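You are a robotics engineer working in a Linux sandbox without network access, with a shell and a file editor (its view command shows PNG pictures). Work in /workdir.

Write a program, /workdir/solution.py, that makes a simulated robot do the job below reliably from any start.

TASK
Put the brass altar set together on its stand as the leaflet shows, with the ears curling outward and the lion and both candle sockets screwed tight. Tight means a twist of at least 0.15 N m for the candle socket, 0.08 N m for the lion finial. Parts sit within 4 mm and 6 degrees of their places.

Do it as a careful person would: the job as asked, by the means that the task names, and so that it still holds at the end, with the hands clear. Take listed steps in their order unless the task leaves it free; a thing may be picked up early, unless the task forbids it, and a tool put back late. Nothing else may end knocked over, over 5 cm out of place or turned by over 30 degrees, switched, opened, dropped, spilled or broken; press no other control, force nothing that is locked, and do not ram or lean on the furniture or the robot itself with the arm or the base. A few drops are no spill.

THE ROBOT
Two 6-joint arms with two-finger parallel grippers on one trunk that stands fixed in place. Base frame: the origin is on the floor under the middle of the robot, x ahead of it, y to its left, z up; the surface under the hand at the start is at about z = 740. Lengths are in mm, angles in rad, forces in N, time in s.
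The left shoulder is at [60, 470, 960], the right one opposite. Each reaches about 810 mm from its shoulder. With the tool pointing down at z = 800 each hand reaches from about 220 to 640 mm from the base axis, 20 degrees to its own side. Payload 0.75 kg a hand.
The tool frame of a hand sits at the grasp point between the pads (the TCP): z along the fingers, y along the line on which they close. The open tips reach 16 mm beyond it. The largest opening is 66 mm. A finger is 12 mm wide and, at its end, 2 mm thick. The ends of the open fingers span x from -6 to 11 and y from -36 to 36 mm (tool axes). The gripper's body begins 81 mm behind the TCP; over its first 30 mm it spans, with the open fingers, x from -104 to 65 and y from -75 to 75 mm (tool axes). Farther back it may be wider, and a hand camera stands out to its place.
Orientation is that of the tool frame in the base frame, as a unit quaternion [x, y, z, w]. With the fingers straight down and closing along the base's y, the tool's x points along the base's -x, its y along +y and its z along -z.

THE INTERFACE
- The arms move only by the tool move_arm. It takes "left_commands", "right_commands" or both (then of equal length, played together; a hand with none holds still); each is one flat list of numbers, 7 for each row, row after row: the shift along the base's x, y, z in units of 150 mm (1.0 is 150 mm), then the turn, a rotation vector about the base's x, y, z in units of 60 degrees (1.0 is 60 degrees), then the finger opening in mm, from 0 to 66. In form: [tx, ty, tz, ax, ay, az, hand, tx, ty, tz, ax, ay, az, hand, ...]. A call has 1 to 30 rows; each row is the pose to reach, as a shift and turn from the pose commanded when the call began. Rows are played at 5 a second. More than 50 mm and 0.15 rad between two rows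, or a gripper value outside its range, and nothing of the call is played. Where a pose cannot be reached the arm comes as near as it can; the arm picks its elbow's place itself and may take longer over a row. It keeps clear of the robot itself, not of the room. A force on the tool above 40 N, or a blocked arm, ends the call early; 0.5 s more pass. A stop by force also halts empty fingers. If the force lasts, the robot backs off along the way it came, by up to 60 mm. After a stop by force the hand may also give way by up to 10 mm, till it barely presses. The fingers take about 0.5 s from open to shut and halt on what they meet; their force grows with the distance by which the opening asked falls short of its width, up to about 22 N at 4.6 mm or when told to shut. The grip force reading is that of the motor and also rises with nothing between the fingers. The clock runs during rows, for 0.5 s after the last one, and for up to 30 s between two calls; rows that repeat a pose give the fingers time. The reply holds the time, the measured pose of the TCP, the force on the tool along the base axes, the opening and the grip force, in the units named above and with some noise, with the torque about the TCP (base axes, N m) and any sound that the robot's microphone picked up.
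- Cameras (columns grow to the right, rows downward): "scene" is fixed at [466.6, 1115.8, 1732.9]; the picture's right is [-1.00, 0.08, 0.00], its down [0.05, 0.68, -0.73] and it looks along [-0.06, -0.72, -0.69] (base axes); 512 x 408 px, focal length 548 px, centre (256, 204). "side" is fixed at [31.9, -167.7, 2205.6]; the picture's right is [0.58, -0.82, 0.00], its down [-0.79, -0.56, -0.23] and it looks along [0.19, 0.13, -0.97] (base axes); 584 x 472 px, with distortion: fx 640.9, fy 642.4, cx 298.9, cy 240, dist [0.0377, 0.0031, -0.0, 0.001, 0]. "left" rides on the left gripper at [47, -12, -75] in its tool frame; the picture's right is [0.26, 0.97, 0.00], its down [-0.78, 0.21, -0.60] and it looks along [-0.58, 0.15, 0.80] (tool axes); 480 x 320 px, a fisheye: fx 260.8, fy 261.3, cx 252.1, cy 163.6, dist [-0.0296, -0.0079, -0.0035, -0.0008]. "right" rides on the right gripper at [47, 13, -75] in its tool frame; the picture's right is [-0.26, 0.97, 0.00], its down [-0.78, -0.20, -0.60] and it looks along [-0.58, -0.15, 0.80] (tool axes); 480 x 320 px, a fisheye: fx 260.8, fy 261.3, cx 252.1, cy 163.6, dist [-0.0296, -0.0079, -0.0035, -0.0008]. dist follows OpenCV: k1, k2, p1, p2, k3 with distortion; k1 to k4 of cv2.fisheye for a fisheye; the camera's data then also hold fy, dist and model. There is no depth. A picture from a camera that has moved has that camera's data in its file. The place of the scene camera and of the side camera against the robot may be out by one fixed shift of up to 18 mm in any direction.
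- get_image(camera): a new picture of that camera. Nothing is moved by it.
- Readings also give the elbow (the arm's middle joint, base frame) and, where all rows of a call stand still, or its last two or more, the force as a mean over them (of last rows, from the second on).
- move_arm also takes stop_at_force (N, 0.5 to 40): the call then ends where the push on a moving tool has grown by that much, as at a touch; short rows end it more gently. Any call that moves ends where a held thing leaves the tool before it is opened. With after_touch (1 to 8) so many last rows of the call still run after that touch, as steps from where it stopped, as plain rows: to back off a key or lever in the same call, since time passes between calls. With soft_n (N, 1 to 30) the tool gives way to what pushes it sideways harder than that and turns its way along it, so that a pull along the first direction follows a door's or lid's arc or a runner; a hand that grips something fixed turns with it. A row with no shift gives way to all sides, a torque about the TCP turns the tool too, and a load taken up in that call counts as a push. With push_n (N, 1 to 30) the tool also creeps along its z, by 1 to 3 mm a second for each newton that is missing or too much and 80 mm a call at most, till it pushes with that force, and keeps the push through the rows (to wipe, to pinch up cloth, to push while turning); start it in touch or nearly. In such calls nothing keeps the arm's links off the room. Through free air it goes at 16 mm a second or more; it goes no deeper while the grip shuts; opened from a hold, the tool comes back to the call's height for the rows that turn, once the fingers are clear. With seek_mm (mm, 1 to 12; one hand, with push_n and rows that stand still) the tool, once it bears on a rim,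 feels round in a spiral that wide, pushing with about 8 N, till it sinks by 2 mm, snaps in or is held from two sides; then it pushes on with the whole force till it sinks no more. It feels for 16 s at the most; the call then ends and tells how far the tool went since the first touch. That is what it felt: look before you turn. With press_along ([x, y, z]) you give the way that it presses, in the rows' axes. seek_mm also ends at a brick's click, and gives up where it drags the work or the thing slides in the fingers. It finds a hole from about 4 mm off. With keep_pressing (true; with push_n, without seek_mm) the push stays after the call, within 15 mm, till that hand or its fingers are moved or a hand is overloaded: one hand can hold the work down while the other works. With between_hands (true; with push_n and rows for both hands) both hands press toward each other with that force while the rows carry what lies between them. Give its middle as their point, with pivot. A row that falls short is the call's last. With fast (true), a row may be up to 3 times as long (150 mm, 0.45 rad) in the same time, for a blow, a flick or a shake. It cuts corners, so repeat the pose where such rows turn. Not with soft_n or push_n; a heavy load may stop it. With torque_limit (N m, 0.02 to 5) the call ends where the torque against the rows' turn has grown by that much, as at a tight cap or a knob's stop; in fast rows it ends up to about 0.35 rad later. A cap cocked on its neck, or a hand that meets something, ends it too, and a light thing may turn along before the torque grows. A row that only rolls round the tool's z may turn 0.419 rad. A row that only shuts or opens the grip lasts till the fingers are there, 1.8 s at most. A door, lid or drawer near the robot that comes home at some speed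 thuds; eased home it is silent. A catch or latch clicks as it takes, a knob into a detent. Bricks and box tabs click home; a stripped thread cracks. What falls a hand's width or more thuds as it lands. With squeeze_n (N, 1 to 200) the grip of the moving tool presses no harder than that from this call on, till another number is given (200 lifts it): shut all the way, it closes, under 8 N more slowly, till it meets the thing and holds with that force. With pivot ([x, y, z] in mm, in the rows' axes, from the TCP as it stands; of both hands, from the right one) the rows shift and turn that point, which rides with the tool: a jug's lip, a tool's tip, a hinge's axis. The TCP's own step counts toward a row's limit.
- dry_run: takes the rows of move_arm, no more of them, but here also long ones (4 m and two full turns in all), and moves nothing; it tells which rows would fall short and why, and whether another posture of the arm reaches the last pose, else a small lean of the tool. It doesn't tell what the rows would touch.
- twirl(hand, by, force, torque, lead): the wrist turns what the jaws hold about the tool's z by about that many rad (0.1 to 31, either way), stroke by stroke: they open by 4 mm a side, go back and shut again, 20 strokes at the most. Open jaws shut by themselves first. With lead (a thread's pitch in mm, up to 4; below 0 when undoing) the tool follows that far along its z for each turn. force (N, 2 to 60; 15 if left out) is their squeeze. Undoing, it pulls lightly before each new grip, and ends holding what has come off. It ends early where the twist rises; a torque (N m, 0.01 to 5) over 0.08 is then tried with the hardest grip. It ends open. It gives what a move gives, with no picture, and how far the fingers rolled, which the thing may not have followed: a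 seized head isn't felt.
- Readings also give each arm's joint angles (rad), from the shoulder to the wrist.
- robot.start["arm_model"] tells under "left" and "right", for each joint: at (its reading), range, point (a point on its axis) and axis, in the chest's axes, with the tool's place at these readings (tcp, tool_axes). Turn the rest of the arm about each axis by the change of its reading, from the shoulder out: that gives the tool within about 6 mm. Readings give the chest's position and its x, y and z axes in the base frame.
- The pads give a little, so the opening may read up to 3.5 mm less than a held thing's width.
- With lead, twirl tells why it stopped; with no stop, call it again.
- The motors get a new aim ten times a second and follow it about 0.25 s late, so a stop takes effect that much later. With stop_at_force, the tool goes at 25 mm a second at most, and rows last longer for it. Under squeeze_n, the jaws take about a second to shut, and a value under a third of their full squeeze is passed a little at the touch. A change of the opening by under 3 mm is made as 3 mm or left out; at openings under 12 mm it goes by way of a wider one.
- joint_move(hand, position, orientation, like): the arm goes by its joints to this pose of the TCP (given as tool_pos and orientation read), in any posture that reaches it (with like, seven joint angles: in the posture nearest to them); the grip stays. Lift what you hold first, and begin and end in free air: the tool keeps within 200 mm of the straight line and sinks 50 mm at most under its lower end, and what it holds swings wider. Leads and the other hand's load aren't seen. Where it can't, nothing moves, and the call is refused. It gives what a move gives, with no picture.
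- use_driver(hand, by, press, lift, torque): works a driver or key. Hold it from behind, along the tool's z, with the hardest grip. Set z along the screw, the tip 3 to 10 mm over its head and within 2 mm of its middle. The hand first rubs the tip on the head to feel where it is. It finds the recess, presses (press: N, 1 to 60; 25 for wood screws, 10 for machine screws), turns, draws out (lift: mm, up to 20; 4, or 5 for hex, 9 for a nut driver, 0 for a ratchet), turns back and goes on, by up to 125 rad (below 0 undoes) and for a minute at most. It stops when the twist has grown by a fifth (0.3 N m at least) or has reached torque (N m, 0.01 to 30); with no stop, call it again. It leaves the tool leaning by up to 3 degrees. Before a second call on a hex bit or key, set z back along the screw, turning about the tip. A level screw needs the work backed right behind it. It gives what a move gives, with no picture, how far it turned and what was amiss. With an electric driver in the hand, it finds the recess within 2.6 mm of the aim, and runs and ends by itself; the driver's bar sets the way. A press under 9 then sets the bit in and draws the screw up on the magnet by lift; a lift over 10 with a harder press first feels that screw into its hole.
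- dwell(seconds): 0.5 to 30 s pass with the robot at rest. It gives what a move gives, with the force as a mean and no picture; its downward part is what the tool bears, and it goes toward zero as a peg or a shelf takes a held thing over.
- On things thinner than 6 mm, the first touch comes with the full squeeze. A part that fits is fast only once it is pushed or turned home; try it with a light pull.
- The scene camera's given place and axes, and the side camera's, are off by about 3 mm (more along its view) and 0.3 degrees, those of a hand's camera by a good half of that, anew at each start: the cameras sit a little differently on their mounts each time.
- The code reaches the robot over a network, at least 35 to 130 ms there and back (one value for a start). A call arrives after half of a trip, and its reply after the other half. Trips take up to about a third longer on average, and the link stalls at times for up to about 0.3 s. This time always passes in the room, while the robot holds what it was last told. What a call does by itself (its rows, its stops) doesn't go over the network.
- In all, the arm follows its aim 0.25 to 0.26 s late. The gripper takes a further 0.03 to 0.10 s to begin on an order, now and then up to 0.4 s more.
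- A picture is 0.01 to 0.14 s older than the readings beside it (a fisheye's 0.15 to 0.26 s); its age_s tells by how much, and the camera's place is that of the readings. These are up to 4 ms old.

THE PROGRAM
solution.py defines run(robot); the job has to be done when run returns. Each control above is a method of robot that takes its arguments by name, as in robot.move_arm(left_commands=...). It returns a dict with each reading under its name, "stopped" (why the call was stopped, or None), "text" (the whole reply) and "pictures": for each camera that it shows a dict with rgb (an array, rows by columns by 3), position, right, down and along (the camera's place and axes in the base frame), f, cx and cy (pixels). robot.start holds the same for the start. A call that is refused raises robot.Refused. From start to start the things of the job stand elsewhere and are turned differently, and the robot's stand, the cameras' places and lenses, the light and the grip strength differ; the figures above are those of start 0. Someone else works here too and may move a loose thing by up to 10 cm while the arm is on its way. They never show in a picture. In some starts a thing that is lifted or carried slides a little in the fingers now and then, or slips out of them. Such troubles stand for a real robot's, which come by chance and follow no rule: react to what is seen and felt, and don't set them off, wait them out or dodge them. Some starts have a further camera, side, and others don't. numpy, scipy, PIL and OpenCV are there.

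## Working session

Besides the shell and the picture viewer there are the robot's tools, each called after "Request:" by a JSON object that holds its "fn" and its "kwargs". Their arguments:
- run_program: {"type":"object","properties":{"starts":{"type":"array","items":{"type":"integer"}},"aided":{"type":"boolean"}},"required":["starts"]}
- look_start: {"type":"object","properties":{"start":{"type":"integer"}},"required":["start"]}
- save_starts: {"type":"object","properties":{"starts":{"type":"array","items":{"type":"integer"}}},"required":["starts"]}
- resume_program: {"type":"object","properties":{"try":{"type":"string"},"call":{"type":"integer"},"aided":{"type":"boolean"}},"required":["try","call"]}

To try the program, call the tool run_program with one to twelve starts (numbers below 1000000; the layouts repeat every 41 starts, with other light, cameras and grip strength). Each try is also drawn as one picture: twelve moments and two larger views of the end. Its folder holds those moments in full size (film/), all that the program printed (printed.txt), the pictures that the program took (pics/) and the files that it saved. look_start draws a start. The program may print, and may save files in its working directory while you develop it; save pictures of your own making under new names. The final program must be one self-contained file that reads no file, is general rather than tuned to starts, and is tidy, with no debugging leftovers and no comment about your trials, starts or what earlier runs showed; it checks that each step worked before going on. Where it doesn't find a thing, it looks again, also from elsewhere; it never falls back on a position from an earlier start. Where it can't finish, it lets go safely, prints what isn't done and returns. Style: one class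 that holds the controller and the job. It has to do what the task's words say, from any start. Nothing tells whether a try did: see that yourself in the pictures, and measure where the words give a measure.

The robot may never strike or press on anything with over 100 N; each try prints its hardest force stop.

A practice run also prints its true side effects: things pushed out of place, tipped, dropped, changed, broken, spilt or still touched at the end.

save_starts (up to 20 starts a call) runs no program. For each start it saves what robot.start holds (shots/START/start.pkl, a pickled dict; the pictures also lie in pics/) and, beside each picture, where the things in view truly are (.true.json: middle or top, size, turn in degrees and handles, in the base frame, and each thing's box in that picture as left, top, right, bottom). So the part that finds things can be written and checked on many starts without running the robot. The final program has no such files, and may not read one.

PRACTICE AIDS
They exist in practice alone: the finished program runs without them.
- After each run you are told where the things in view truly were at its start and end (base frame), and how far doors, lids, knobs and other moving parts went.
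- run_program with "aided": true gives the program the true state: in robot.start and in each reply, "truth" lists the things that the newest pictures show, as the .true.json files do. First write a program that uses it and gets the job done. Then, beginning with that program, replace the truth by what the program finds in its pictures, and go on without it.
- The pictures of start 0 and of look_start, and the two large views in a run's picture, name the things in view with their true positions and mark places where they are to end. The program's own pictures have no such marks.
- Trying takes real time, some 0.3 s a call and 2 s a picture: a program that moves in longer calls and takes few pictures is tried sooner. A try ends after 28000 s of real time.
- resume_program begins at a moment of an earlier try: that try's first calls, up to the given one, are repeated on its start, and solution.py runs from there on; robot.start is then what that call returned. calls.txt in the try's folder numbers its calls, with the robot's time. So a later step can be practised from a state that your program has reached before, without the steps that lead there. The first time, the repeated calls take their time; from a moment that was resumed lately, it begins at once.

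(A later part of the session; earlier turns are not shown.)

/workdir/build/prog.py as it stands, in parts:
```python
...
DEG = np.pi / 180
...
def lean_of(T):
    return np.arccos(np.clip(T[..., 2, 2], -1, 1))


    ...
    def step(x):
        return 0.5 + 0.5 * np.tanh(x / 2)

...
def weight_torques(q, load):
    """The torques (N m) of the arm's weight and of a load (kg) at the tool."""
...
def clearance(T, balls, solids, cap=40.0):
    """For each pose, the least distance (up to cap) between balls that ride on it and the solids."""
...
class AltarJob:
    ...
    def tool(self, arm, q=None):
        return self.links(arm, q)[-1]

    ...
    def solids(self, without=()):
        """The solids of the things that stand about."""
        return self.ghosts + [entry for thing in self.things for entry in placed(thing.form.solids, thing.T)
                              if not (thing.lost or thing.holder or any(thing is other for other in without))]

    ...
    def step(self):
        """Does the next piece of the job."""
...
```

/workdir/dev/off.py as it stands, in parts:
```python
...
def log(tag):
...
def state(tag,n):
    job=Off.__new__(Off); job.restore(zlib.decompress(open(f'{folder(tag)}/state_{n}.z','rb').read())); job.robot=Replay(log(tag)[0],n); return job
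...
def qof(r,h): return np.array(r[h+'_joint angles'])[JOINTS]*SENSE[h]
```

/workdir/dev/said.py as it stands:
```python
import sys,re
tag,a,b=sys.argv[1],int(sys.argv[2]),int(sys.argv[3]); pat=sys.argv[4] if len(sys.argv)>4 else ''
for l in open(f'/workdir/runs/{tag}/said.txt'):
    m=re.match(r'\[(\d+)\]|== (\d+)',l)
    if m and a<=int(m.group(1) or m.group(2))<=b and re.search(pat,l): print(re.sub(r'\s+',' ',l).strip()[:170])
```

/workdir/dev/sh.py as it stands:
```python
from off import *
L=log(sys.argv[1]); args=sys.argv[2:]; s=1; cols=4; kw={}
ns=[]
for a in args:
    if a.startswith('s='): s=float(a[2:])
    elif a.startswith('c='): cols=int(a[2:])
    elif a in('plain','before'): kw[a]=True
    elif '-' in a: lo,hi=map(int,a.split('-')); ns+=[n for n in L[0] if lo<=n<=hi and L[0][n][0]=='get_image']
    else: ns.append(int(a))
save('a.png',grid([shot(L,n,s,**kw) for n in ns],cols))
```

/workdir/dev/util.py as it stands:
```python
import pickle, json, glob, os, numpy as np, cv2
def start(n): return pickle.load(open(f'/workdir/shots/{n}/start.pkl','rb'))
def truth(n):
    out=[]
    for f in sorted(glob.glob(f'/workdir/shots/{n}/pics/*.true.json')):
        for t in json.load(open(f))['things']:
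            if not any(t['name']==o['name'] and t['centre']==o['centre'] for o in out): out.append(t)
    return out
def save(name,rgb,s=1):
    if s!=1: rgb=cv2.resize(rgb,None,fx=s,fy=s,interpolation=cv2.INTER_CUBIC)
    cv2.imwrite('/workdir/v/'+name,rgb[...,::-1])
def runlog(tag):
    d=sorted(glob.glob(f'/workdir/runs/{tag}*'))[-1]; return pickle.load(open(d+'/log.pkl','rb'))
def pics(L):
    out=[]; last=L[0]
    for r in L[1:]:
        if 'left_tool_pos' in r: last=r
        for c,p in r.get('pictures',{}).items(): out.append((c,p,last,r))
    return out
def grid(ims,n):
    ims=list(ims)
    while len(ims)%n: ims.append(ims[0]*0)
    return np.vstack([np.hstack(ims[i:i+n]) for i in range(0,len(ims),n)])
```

View /workdir/v/a.png

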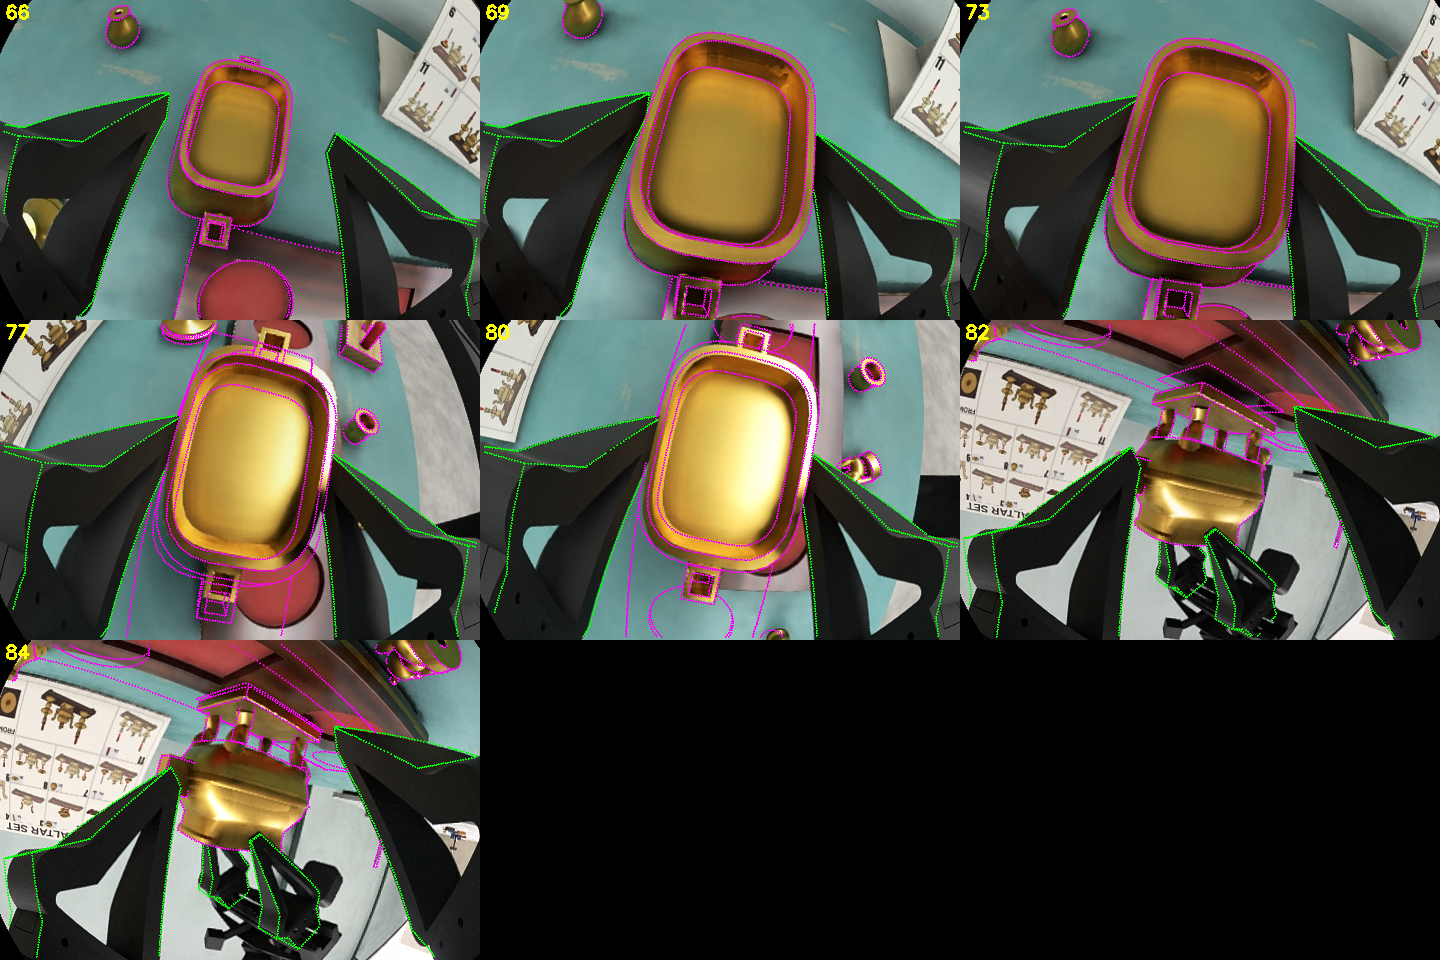

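```bash
cd /workdir/dev; export OMP_NUM_THREADS=1; ls ../runs/024_start1 | head -30; python - <<'E'
from off import *
job=state('024_start1',63)
calls=job.robot.calls
orig=job.route
def route(arm,q,opening):
    out=orig(arm,q,opening)
    if arm.held:
        print('route',out[0],'\n',np.array([arm.q,*out[1]])/DEG)
        stops=np.array([arm.q,*out[1]])
        way=np.concatenate([np.linspace(a,b,7) for a,b in zip(stops,stops[1:])])
        for q in way:
            T=job.tool(arm,q)@arm.held.T
            print(T[:3,3].round(),round(lean_of(T)/DEG),'tau',weight_torques(q,0.5)[1].round(1),'clear',clearance(T[None],arm.held.form.balls,job.solids()).round(1))
    return out
job.route=route
oo=job.align
def align(*a): raise SystemExit
job.align=align
try: job.step()
except SystemExit: pass
for n in (72,74,75,76): print(n,qof(calls[n][2],'left')/DEG)
E
```

```text
calls.txt
film
film.png
log.pkl
pics
printed.txt
said.txt
solution.py
state_124.z
state_193.z
state_38.z
state_49.z
state_62.z
state_63.z
[63] leg burner left cost 4.24 pitch 55.0 width 56 
[66] near burner 0.71 0.85 moved [ 0.03 -0.02  0.04  0.29  0.07  0.03]
[69] at 0.63 off [ 0.39 -0.01  0.37 -1.27  0.93 -0.14]
[71] gap 55.6 of 56 moved [ 1.72 -2.14 -0.18]
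[73] held 0.65 in hand [-0.45  0.3  -0.41 -0.96 -0.78 -0.73] gap 55.6
route 3.0 
 [[-31.31  45.33  73.97  67.1   31.66  87.73]
 [-31.31  39.33  74.87  67.1   36.76  87.73]
 [-28.16  44.57  53.11 -61.34  65.21 -93.88]
 [-28.16  54.57  51.61 -61.34  56.71 -93.88]]
[671. 209. 770.] 1 tau 11.5 clear [5.7]
[672. 211. 780.] 1 tau 11.5 clear [12.8]
[674. 214. 790.] 1 tau 11.4 clear [21.]
[675. 217. 801.] 2 tau 11.4 clear [30.2]
[676. 220. 811.] 2 tau 11.3 clear [39.6]
[677. 223. 821.] 3 tau 11.3 clear [40.]
[677. 226. 831.] 4 tau 11.2 clear [40.]
[677. 226. 831.] 4 tau 11.2 clear [40.]
[669. 172. 826.] 38 tau 11.3 clear [40.]
[677. 137. 842.] 67 tau 11.4 clear [40.]
[681. 126. 852.] 78 tau 11.5 clear [24.5]
[659. 114. 847.] 67 tau 11.5 clear [32.4]
[607.  79. 849.] 38 tau 11.6 clear [40.]
[536.  21. 891.] 4 tau 11.6 clear [40.]
[536.  21. 891.] 4 tau 11.6 clear [40.]
[542.  21. 875.] 4 tau 11.7 clear [40.]
[547.  21. 858.] 3 tau 11.8 clear [40.]
[551.  21. 842.] 2 tau 11.9 clear [40.]
[555.  22. 825.] 2 tau 12.0 clear [40.]
[559.  23. 808.] 1 tau 12.1 clear [33.4]
[563.  24. 791.] 0 tau 12.2 clear [17.]
72 [-31.23  45.32  74.08  67.09  31.51  87.72]
74 [-29.68  42.    65.89  16.39  48.3   15.99]
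75 [-28.48  44.29  56.32 -44.18  61.59 -70.87]
76 [-28.02  55.18  50.99 -60.5   56.72 -94.42]
```

```bash
cd /workdir/runs; for d in 024_start*; do echo $d $(grep -h wall $d/printed.txt) $(tail -1 $d/said.txt) pics $(ls $d/pics | wc -l); done; cd ../dev; python said.py 024_start3 0 2000 '==' | awk '{printf "%s %s %s %s | ", $2,$3,$4,$5} END{print ""}'
```

```text
024_start0 wall 5264 in calls 4977 == 1238 t=2525 cpu=179 end pics 562
024_start1 wall 783 in calls 572 == 193 t=441 cpu=90 end pics 156
024_start11 wall 8402 in calls 8112 == 1968 t=3430 cpu=175 end pics 634
024_start13 wall 8576 in calls 8289 == 1916 t=3502 cpu=169 end pics 562
024_start15 wall 9194 in calls 8916 == 2183 t=3783 cpu=172 end pics 708
024_start19 wall 4298 in calls 4027 == 942 t=2071 cpu=150 end pics 496
024_start2 wall 4354 in calls 4078 == 1015 t=2131 cpu=172 end pics 546
024_start21 wall 4436 in calls 4148 == 1055 t=2215 cpu=178 end pics 554
024_start3 wall 4675 in calls 4383 == 1058 t=2230 cpu=172 end pics 542
024_start8 wall 1390 in calls 1122 == 420 t=827 cpu=139 end pics 378
38 t=66 cpu=31 burner | 68 t=154 cpu=38 ear | 95 t=213 cpu=42 ear | 138 t=296 cpu=51 lid | 141 t=305 cpu=52 lid | 148 t=321 cpu=52 lid | 176 t=380 cpu=58 lion | 187 t=403 cpu=60 lion | 198 t=426 cpu=66 lion | 221 t=474 cpu=73 lion | 313 t=722 cpu=80 foot | 342 t=780 cpu=88 foot | 388 t=874 cpu=104 baluster | 414 t=932 cpu=108 baluster | 441 t=997 cpu=114 catcher | 470 t=1054 cpu=119 catcher | 503 t=1117 cpu=128 sleeve | 530 t=1176 cpu=134 sleeve | 560 t=1232 cpu=139 socket | 588 t=1293 cpu=145 socket | 870 t=1822 cpu=152 socket | 897 t=1874 cpu=157 socket | 1006 t=2120 cpu=163 candle | 1032 t=2177 cpu=168 candle | 1058 t=2230 cpu=172 end | 
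```

```bash
cd /workdir/dev; python said.py 024_start8 0 2000 '==|leg|SETB|lost|found|stopped|dragged' | head -30
```

```text
== 38 t=66 cpu=32 burner
[38] leg burner left cost 4.35 pitch 30.0 width 56 slide
[50] dragged 0.62 [-0.01 0.03 -0.51 -2.63 -0.84 0.01]
== 50 t=121 cpu=40 burner
[50] leg burner left cost 0.9 pitch 30.0 width 56
== 79 t=188 cpu=50 ear
[79] leg ear right cost 0.61 pitch 30.0 width 7.5
== 130 t=285 cpu=59 ear
[130] leg ear right cost 6.39 pitch 30.0 width 7.5 swap
== 152 t=328 cpu=63 ear
[152] leg ear left cost 1.95 pitch 71.0 width 7.5
[233] SETBACK the ear doesn't go in
== 234 t=486 cpu=83 ear
[234] leg ear left cost 1.97 pitch 72.0 width 7.5
[295] SETBACK the ear doesn't go in
== 296 t=600 cpu=101 ear
[296] leg ear left cost 1.99 pitch 73.0 width 7.5
[360] SETBACK the ear doesn't go in
== 361 t=710 cpu=117 ear
[361] leg ear left cost 1.89 pitch 73.0 width 7.5
[419] SETBACK the ear doesn't go in
[420] SETBACK no hand can bring the ear to its place
[420] SETBACK no hand can bring the ear to its place
[420] SETBACK no hand can bring the ear to its place
== 420 t=827 cpu=139 end
```

```bash
cd /workdir/dev; export OMP_NUM_THREADS=1; python said.py 024_start8 79 233; python sh.py 024_start8 152-200 s=1 c=4
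```

```text
[79] left off [-0.4 0.27 0.1 -0.6 0.32 0.41] F [ 1.64 -1.51 -2.74] proof 0.64
== 79 t=188 cpu=50 ear
[79] leg ear right cost 0.61 pitch 30.0 width 7.5
[83] near ear 0.63 0.81 moved [-0.42 0.28 -1.7 -0.14 0.2 -0.01]
[85] at 0.55 off [-0.15 0.45 -0.63 0.2 -0.21 0.11]
[86] gap 7.3 of 7.5 moved [-1.06 -0.73 0.18]
[88] held 0.6 in hand [-0.48 1.58 -1.98 -1.1 -0.42 0.04] gap 7.3
[94] view 0.36 0.29 258.0 cos 0.14 changed [ 0.06 -0.15 0.11]
[96] hover [-0.85 -0.01 1.2 ] lean 0.6
[98] hover [-1.44 -1.44 -0.06] lean 0.4
[100] hover [ 0.78 -0.6 2.34] lean 0.3
[102] hover [0.08 1.17 4.84] lean 0.5
[104] hover [ 0.94 -0.09 4.08] lean 0.1
[106] lowered off [ 0.19 0.31 -0.3 -1.57 1.02 15.73] F [ 2.47 -0.19 9.22] proof 0.35
[114] view 0.38 0.46 294.0 cos 0.03 changed [-0.04 -0.17 0.1 ]
[116] hover [0.48 1.08 2.21] lean 0.0
[118] hover [0.33 0.84 1.99] lean 0.2
[120] hover [-0.18 -1.06 3.31] lean 0.5
[122] hover [ 0.33 -0.6 0.48] lean 0.4
[124] lowered off [ 0.07 -0.14 -0.38 -0.43 0.34 10.48] F [1.53 1.86 1.9 ] proof 0.31
[127] lowered off [ 0.14 -0.26 0.03 -0.65 -0.15 -0.56] F [0.84 1.64 2.11] proof 0.27
[130] left off [-0.06 1.31 -0.13 0.2 -0.12 -0.18] F [-0.35 0.15 -3.52] proof 0.47
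== 130 t=285 cpu=59 ear
[130] leg ear right cost 6.39 pitch 30.0 width 7.5 swap
[132] near ear 0.76 0.85 moved [-0.11 0.08 0.61 -0.1 0.01 0.02]
[134] at 0.78 off [ 0.26 -0.36 0.17 -2.74 -0.95 -1.27]
[136] gap 7.3 of 7.5 moved [0.57 0.25 0.29]
[138] held 0.61 in hand [-0.15 0.6 0.25 -0.43 -0.52 -0.34] gap 7.3
[143] near ear 0.68 0.79 moved [ 0.35 0.68 0.24 -1.74 0.49 1.6 ]
[145] at 0.46 off [ 0.34 0.85 0.16 2.02 1.25 -0.08]
[148] gap 7.3 of 7.5 moved [-0.07 -1.09 -0.12]
[152] taken 0.37 in hand [ 0.97 -1.44 1.13 1.65 0.03 2.78] gap 7.3
== 152 t=328 cpu=63 ear
[152] leg ear left cost 1.95 pitch 71.0 width 7.5
[159] view 0.41 0.34 221.0 cos -0.14 changed [-0.2 0.88 -1.67]
[161] hover [-1.81 0.58 -0.88] lean 1.0
[163] hover [-2.01 0.77 -0.09] lean 0.8
[165] hover [ 0.26 -0.71 3.53] lean 0.1
[167] lowered off [-0.14 -0.42 0.02 0.95 0.37 11.14] F [-4.2 1.7 1.51] proof 0.44
[170] lowered off [-0.26 0.35 -0.19 -0.07 -0.06 3.54] F [-6.99 4. 5.67] proof 0.5
[172] lowered off [-0.28 1.14 -0.07 -1.11 -0.38 3.5 ] F [-8.96 7.13 10.13] proof 0.46
[179] view 0.44 0.47 278.0 cos -0.39 changed [ 0.1 -0. -0.04]
[181] hover [-1.89 -0.2 2.03] lean 0.7
[183] hover [-1.48 0.64 4.72] lean 0.3
[185] hover [0.19 0.64 3.71] lean 0.7
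[187] lowered off [-0.15 0.24 -0.24 -0.39 0.38 12.3 ] F [-3.16 0.03 1.99] proof 0.43
[191] lowered off [-0.32 0.66 -0.27 -0.98 0.17 3.77] F [-5.68 2.4 6.06] proof 0.45
[193] lowered off [-0.43 1.17 -0.18 -1.91 -0.64 3.66] F [-10.71 7.18 11.26] proof 0.48
[199] view 0.45 0.34 222.0 cos 0.02 changed [ 0.02 1.97 -0.99]
[201] hover [ 0.76 -0.44 3.91] lean 0.3
[203] hover [-0.89 0.43 2.57] lean 0.3
[205] hover [0.22 0.2 3.87] lean 0.4
[207] lowered off [ 0.1 -0.37 0.04 0.59 0.16 9.42] F [-5.3 2.58 1.65] proof 0.45
[210] lowered off [-0.29 0.18 0.03 -0.47 -0.24 3.53] F [-5.49 3.78 5.87] proof 0.45
[212] lowered off [-0.27 1.07 -0.27 -0.62 -0.33 3.46] F [-10.2 7.91 11.56] proof 0.48
[219] view 0.44 0.37 234.0 cos -0.35 changed [ 0.07 1. -0.41]
[221] hover [0.97 0.23 3.26] lean 0.2
[223] hover [-2.39 1.47 0.77] lean 0.5
[225] hover [-0.3 0.2 3.92] lean 0.3
[227] lowered off [ 0.11 -0.35 -0.14 0.49 0.4 8.58] F [-5.32 2.58 1.9 ] proof 0.44
[230] lowered off [-0.19 0.39 -0.27 -0.25 -0.1 3.41] F [-3.45 2.32 5.52] proof 0.45
[232] lowered off [-0.25 0.9 -0.63 -0.83 -0.21 3.4 ] F [-7.34 7.27 9.09] proof 0.47
[233] SETBACK the ear doesn't go in
```

View /workdir/v/a.png

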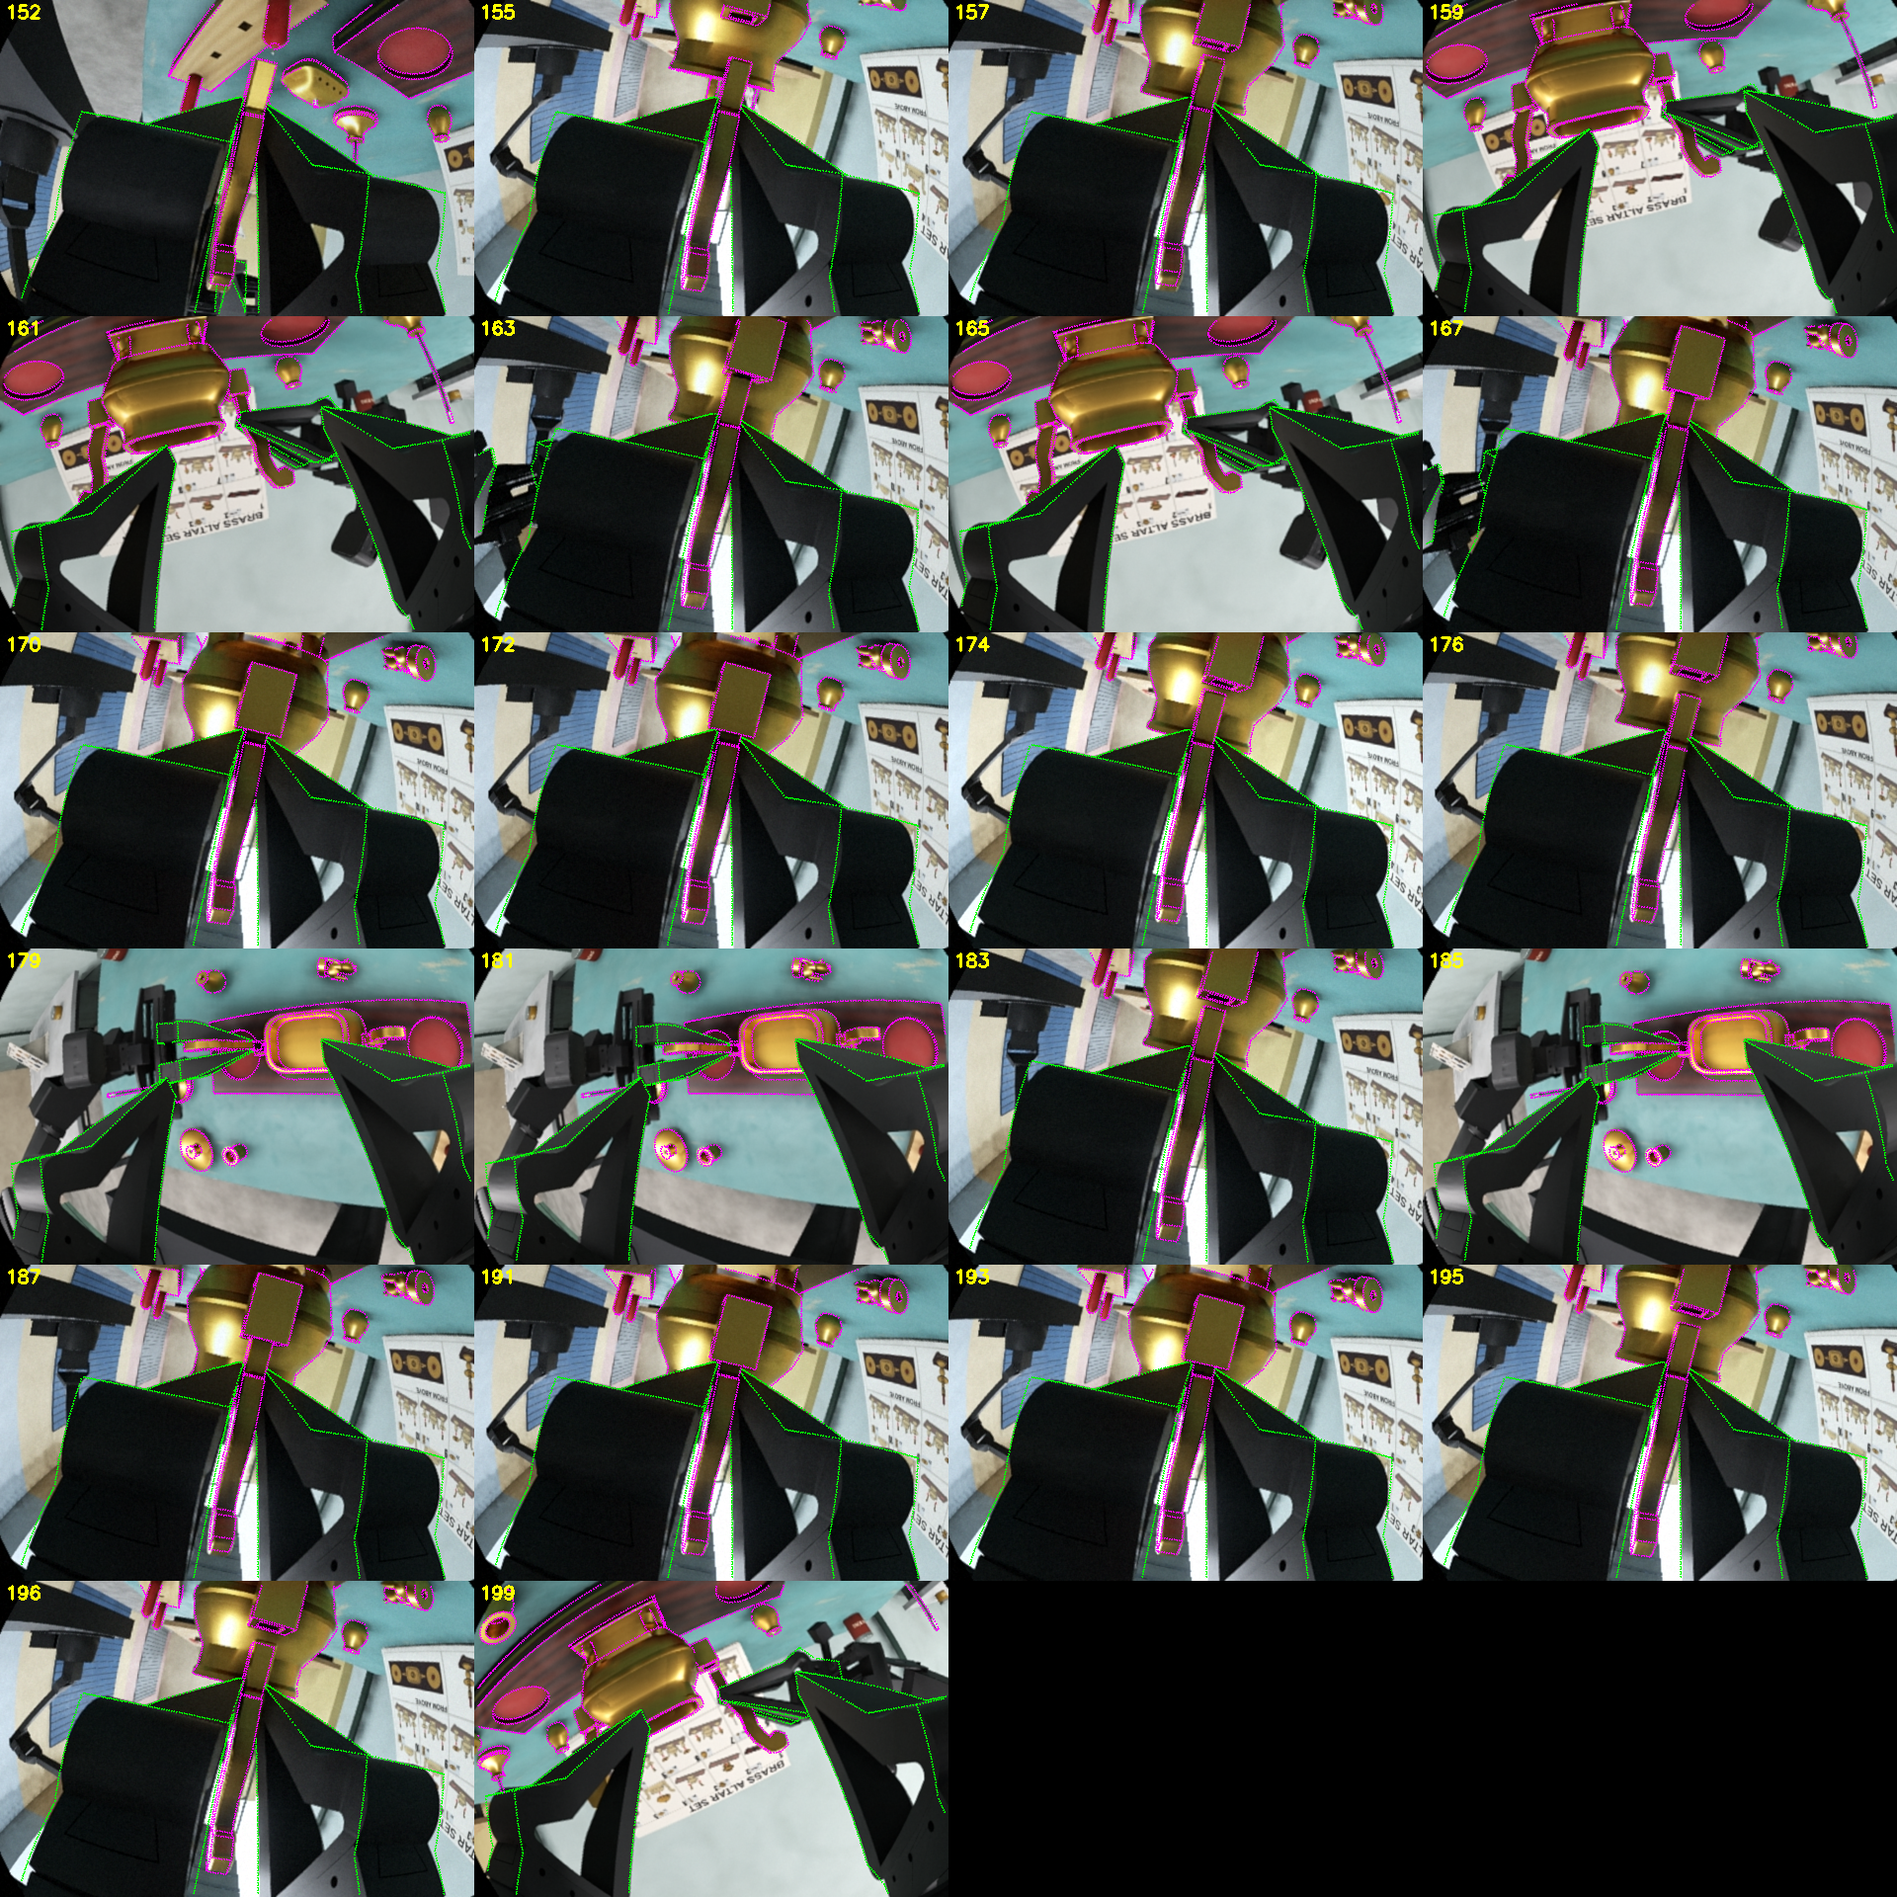

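```bash
cd /workdir/dev; export OMP_NUM_THREADS=1; python said.py 024_start21 0 2000 '==|leg|SETB|lost|found|stopped|dragged' | tail -22; python said.py 024_start21 985 1056 | head -40
```

```text
== 983 t=2062 cpu=157 candle
[983] leg candle right cost 0.75 pitch 45.0 width 16
[1016] SETBACK the right hand was stopped short
== 1017 t=2132 cpu=163 candle
[1017] leg candle right cost 0.52 pitch 45.0 width 16
[1025] SETBACK the right hand was stopped short
== 1026 t=2150 cpu=165 candle
[1026] leg candle right cost 0.6 pitch 45.0 width 16
[1030] SETBACK the right hand was stopped short
== 1031 t=2162 cpu=166 candle
[1031] leg candle right cost 0.56 pitch 45.0 width 16
[1051] SETBACK the right hand was stopped short
[1052] leg candle right cost 3.59 pitch 46.0 width 16 relay
[1053] stopped: stopped in row 5 (right hand): the force on the tool passed its limit at 40 N (the reading
[1053] SETBACK the right arm was stopped on its way
[1053] leg candle right cost 3.52 pitch 46.0 width 16 relay
[1054] stopped: stopped in row 6 (right hand): the force on the tool passed its limit at 40 N (the reading
[1054] SETBACK the right arm was stopped on its way
[1054] leg candle right cost 3.68 pitch 46.0 width 16 relay
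[1055] stopped: stopped in row 5 (right hand): the force on the tool passed its limit at 40 N (the reading
[1055] SETBACK the right arm was stopped on its way
== 1055 t=2215 cpu=178 end
[985] near candle 1.03 0.59 moved [-0.01 -0.08 0. -0.31 0.16 -0.01]
[988] at 1.03 off [-0.16 0.01 0.1 -0.94 -0.5 -0.91]
[990] gap 14.4 of 16 moved [0.11 0.03 0.01]
[992] held 1.04 in hand [-0.24 0.29 -0.31 -0.27 -0.18 1.54] gap 14.4
[1002] view 0.87 0.83 172.0 cos 0.2 changed [ 0.79 -0.44 -0.1 ]
[1004] hover [ 1.56 -1.76 4.05] lean 0.7
[1006] hover [0.63 0.29 7.28] lean 0.7
[1008] lowered off [ 1.28 0.34 -0.09 0.13 0.88 12.57] F [1.22 2.68 6.21] proof 0.97
[1011] lowered off [ 1.81 0.83 0.16 -2.04 2.22 12.5 ] F [-2.63 -4.45 6.87] proof 0.95
[1013] lowered off [ 1.87 0.69 0.33 -2.14 2.73 10.12] F [-1.4 -1.34 8.78] proof 0.95
[1016] SETBACK the right hand was stopped short
== 1017 t=2132 cpu=163 candle
[1017] leg candle right cost 0.52 pitch 45.0 width 16
[1024] view 0.87 0.46 185.0 cos 0.1 changed [ 1.34 -0.21 -1.08]
[1025] SETBACK the right hand was stopped short
== 1026 t=2150 cpu=165 candle
[1026] leg candle right cost 0.6 pitch 45.0 width 16
[1030] SETBACK the right hand was stopped short
== 1031 t=2162 cpu=166 candle
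[1031] leg candle right cost 0.56 pitch 45.0 width 16
[1039] shifted candle 0.58 0.91 [ 0.75 0.4 -0.24 0.09 0.22 0.39]
[1039] view 0.87 0.91 167.0 cos 0.06 changed [ 1.39 0.28 -0.49]
[1041] hover [-0.38 -0.87 5.78] lean 0.9
[1043] lowered off [ 0.69 0.14 0.05 -0.19 0.22 11.16] F [0.03 1.62 6.28] proof 0.82
[1046] lowered off [ 1.62 0.5 0.2 -0.55 0.61 6.98] F [2.43 5.64 8.7 ] proof 0.87
[1048] lowered off [ 1.65 0.46 0.06 -1.49 1.68 7.31] F [-5.28 -9.9 3.74] proof 0.85
[1051] SETBACK the right hand was stopped short
[1052] leg candle right cost 3.59 pitch 46.0 width 16 relay
[1053] stopped: stopped in row 5 (right hand): the force on the tool passed its limit at 40 N (the reading
[1053] SETBACK the right arm was stopped on its way
[1053] leg candle right cost 3.52 pitch 46.0 width 16 relay
[1054] stopped: stopped in row 6 (right hand): the force on the tool passed its limit at 40 N (the reading
[1054] SETBACK the right arm was stopped on its way
[1054] leg candle right cost 3.68 pitch 46.0 width 16 relay
[1055] stopped: stopped in row 5 (right hand): the force on the tool passed its limit at 40 N (the reading
[1055] SETBACK the right arm was stopped on its way
== 1055 t=2215 cpu=178 end
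```

```bash
cd /workdir/dev; export OMP_NUM_THREADS=1; python - <<'E'
from off import *
calls,seen=log('024_start21')
for n in range(1000,1056):
    name,k,r=calls[n]
    if name=='get_image': continue
    tr=r.get('truth') or []
    f=[(t['name'].split()[-1][:4],t['centre'],t.get('tilt')) for t in tr if t['name'] in('altar candle','candlestick foot') and t['centre'][1]<0]
    print(n,'R' if 'right_commands' in k else 'L',r.get('right_tool_pos'),r.get('right_ft_force'),f)
print([t for t in tr if t['name']=='altar candle'])
E
python sh.py 024_start21 1002 1006 1008 1011 1013 1015 1019 1021 1024 1028 1039 1046 1048 1050 s=1 c=4
```

```text
1000 L [399.0, 119.1, 1011.1] [4.4, 7.4, 0.3] [('cand', [393.0, -147.0, 969.0], 0), ('foot', [393.0, -147.0, 846.0], 0)]
1001 L [399.0, 119.0, 1011.3] [3.9, 7.6, 1.6] [('cand', [393.0, -147.0, 969.0], 0), ('foot', [393.0, -147.0, 846.0], 0)]
1003 R [399.0, 117.3, 1005.8] [5.9, 12.1, 1.0] [('cand', [393.0, -147.0, 969.0], 0), ('foot', [393.0, -147.0, 846.0], 0)]
1005 R [397.6, 118.7, 1008.7] [1.0, 3.1, 0.7] [('cand', [393.0, -147.0, 969.0], 0), ('foot', [393.0, -147.0, 846.0], 0)]
1007 R [398.6, 120.1, 996.9] [1.2, 1.9, 6.3] [('cand', [393.0, -147.0, 969.0], 0), ('foot', [393.0, -147.0, 846.0], 0)]
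1009 L [397.9, 120.2, 996.7] [-0.2, -2.8, 4.0] [('cand', [393.0, -147.0, 969.0], 0), ('foot', [393.0, -147.0, 846.0], 0)]
1010 R [399.7, 122.0, 996.4] [-3.2, -5.8, 6.7] [('cand', [393.0, -147.0, 969.0], 0), ('foot', [393.0, -147.0, 846.0], 0)]
1012 R [401.0, 122.4, 994.4] [-3.1, -4.4, 7.8] [('cand', [393.0, -147.0, 969.0], 0), ('foot', [393.0, -147.0, 846.0], 0)]
1014 R [400.3, 119.6, 995.0] [-6.6, -13.2, -8.8] [('cand', [393.0, -147.0, 969.0], 0), ('foot', [393.0, -147.0, 846.0], 0)]
1016 R [400.6, 120.5, 995.2] [6.8, 14.7, -2.2] [('cand', [393.0, -147.0, 969.0], 0), ('foot', [393.0, -147.0, 846.0], 0)]
1017 R [398.9, 119.4, 1014.5] [-7.7, -12.8, -10.0] [('cand', [393.0, -147.0, 969.0], 0), ('foot', [393.0, -147.0, 846.0], 0)]
1018 R [401.1, 121.4, 1002.1] [11.1, 19.8, -3.5] [('cand', [393.0, -147.0, 969.0], 0), ('foot', [393.0, -147.0, 846.0], 0)]
1020 R [400.1, 121.2, 1002.0] [8.2, 15.6, -3.7] [('cand', [393.0, -147.0, 969.0], 0), ('foot', [393.0, -147.0, 846.0], 0)]
1021 R [400.0, 121.1, 1002.0] [3.3, 7.4, -6.6] [('cand', [393.0, -147.0, 969.0], 0), ('foot', [393.0, -147.0, 846.0], 0)]
1023 L [400.5, 120.6, 1018.9] [1.2, 2.2, -1.4] [('cand', [393.0, -147.0, 969.0], 0), ('foot', [393.0, -147.0, 846.0], 0)]
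1025 R [401.0, 120.8, 1015.8] [-0.3, -1.2, -1.6] [('cand', [393.0, -147.0, 969.0], 0), ('foot', [393.0, -147.0, 846.0], 0)]
1026 R [401.0, 122.0, 1060.4] [-3.7, -6.6, -3.1] [('cand', [393.0, -147.0, 969.0], 0), ('foot', [393.0, -147.0, 846.0], 0)]
1027 L [400.9, 122.2, 1060.5] [-2.4, -3.8, -1.8] [('cand', [393.0, -147.0, 969.0], 0), ('foot', [393.0, -147.0, 846.0], 0)]
1028 R [400.9, 122.0, 1025.7] [2.4, 5.1, 2.7] [('cand', [393.0, -147.0, 969.0], 0), ('foot', [393.0, -147.0, 846.0], 0)]
1030 R [400.9, 121.5, 1022.1] [5.5, 9.7, 2.2] [('cand', [393.0, -147.0, 969.0], 0), ('foot', [393.0, -147.0, 846.0], 0)]
1031 R [400.3, 121.6, 1060.9] [-4.7, -10.8, -3.5] [('cand', [393.0, -147.0, 969.0], 0), ('foot', [393.0, -147.0, 846.0], 0)]
1032 R [399.7, 120.2, 1027.1] [6.7, 11.9, 1.8] [('cand', [393.0, -147.0, 969.0], 0), ('foot', [393.0, -147.0, 846.0], 0)]
1034 R [399.2, 120.7, 1011.6] [-2.3, -1.7, 0.8] [('cand', [393.0, -147.0, 969.0], 0), ('foot', [393.0, -147.0, 846.0], 0)]
1035 R [398.4, 121.1, 1012.4] [-5.6, -9.8, -2.5] [('cand', [393.0, -147.0, 969.0], 0), ('foot', [393.0, -147.0, 846.0], 0)]
1037 L [399.4, 121.1, 1012.8] [-3.3, -6.8, -1.5] [('cand', [393.0, -147.0, 969.0], 0), ('foot', [393.0, -147.0, 846.0], 0)]
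1038 L [399.5, 121.1, 1012.7] [-3.7, -5.6, -0.6] [('cand', [393.0, -147.0, 969.0], 0), ('foot', [393.0, -147.0, 846.0], 0)]
1040 R [397.8, 120.2, 1007.9] [2.9, 5.1, 0.0] [('cand', [393.0, -147.0, 969.0], 0), ('foot', [393.0, -147.0, 846.0], 0)]
1042 R [398.8, 121.1, 995.8] [-0.8, -1.3, 5.1] [('cand', [393.0, -147.0, 969.0], 0), ('foot', [393.0, -147.0, 846.0], 0)]
1044 L [398.7, 120.6, 995.7] [-1.0, -0.6, 4.1] [('cand', [393.0, -147.0, 969.0], 0), ('foot', [393.0, -147.0, 846.0], 0)]
1045 R [400.0, 122.1, 991.3] [1.4, 5.2, 8.7] [('cand', [393.0, -147.0, 969.0], 0), ('foot', [393.0, -147.0, 846.0], 0)]
1047 R [402.0, 123.9, 991.7] [-5.2, -9.8, 2.9] [('cand', [393.0, -147.0, 969.0], 0), ('foot', [393.0, -147.0, 846.0], 0)]
1049 R [401.1, 121.4, 997.5] [-7.8, -12.9, -9.4] [('cand', [393.0, -147.0, 969.0], 0), ('foot', [393.0, -147.0, 846.0], 0)]
1051 R [401.7, 123.0, 997.1] [7.3, 16.1, -5.0] [('cand', [393.0, -147.0, 969.0], 0), ('foot', [393.0, -147.0, 846.0], 0)]
1052 R [401.0, 122.4, 1018.0] [-3.6, -7.8, -7.9] [('cand', [393.0, -147.0, 969.0], 0), ('foot', [393.0, -147.0, 846.0], 0)]
1053 R [418.2, 105.5, 1002.1] [-4.1, -8.4, -7.6] [('cand', [393.0, -147.0, 969.0], 0), ('foot', [393.0, -147.0, 846.0], 0)]
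1054 R [401.2, 115.5, 1001.2] [1.4, 4.2, 0.4] [('cand', [393.0, -147.0, 969.0], 0), ('foot', [393.0, -147.0, 846.0], 0)]
1055 R [406.2, 96.8, 1003.7] [-3.5, -7.9, -3.4] [('cand', [393.0, -147.0, 969.0], 0), ('foot', [393.0, -147.0, 846.0], 0)]
[{'name': 'altar candle', 'centre': [393.0, -147.0, 969.0], 'size': [16.0, 16.0, 72.0], 'yaw': -77.0, 'tilt': 0, 'foot_top_z': [933.0, 1005.0]}, {'name': 'altar candle', 'centre': [406.0, 107.0, 986.0], 'size': [16.0, 16.0, 72.0], 'yaw': 101.0, 'tilt': 15, 'foot_top_z': [948.0, 1024.0]}]Traceback (most recent call last):
  File "/workdir/dev/sh.py", line 10, in <module>
    save('a.png',grid([shot(L,n,s,**kw) for n in ns],cols))
                       ~~~~^^^^^^^^^^^^
  File "/workdir/dev/off.py", line 52, in shot
    calls,seen=L; p=list(unpack(calls[n][2])['pictures'].values())[0]
                    ~~~~~~~~~~~~~~~~~~~~~~~~~~~~~~~~~~~~~~~~~~~~~~^^^
IndexError: list index out of range
```

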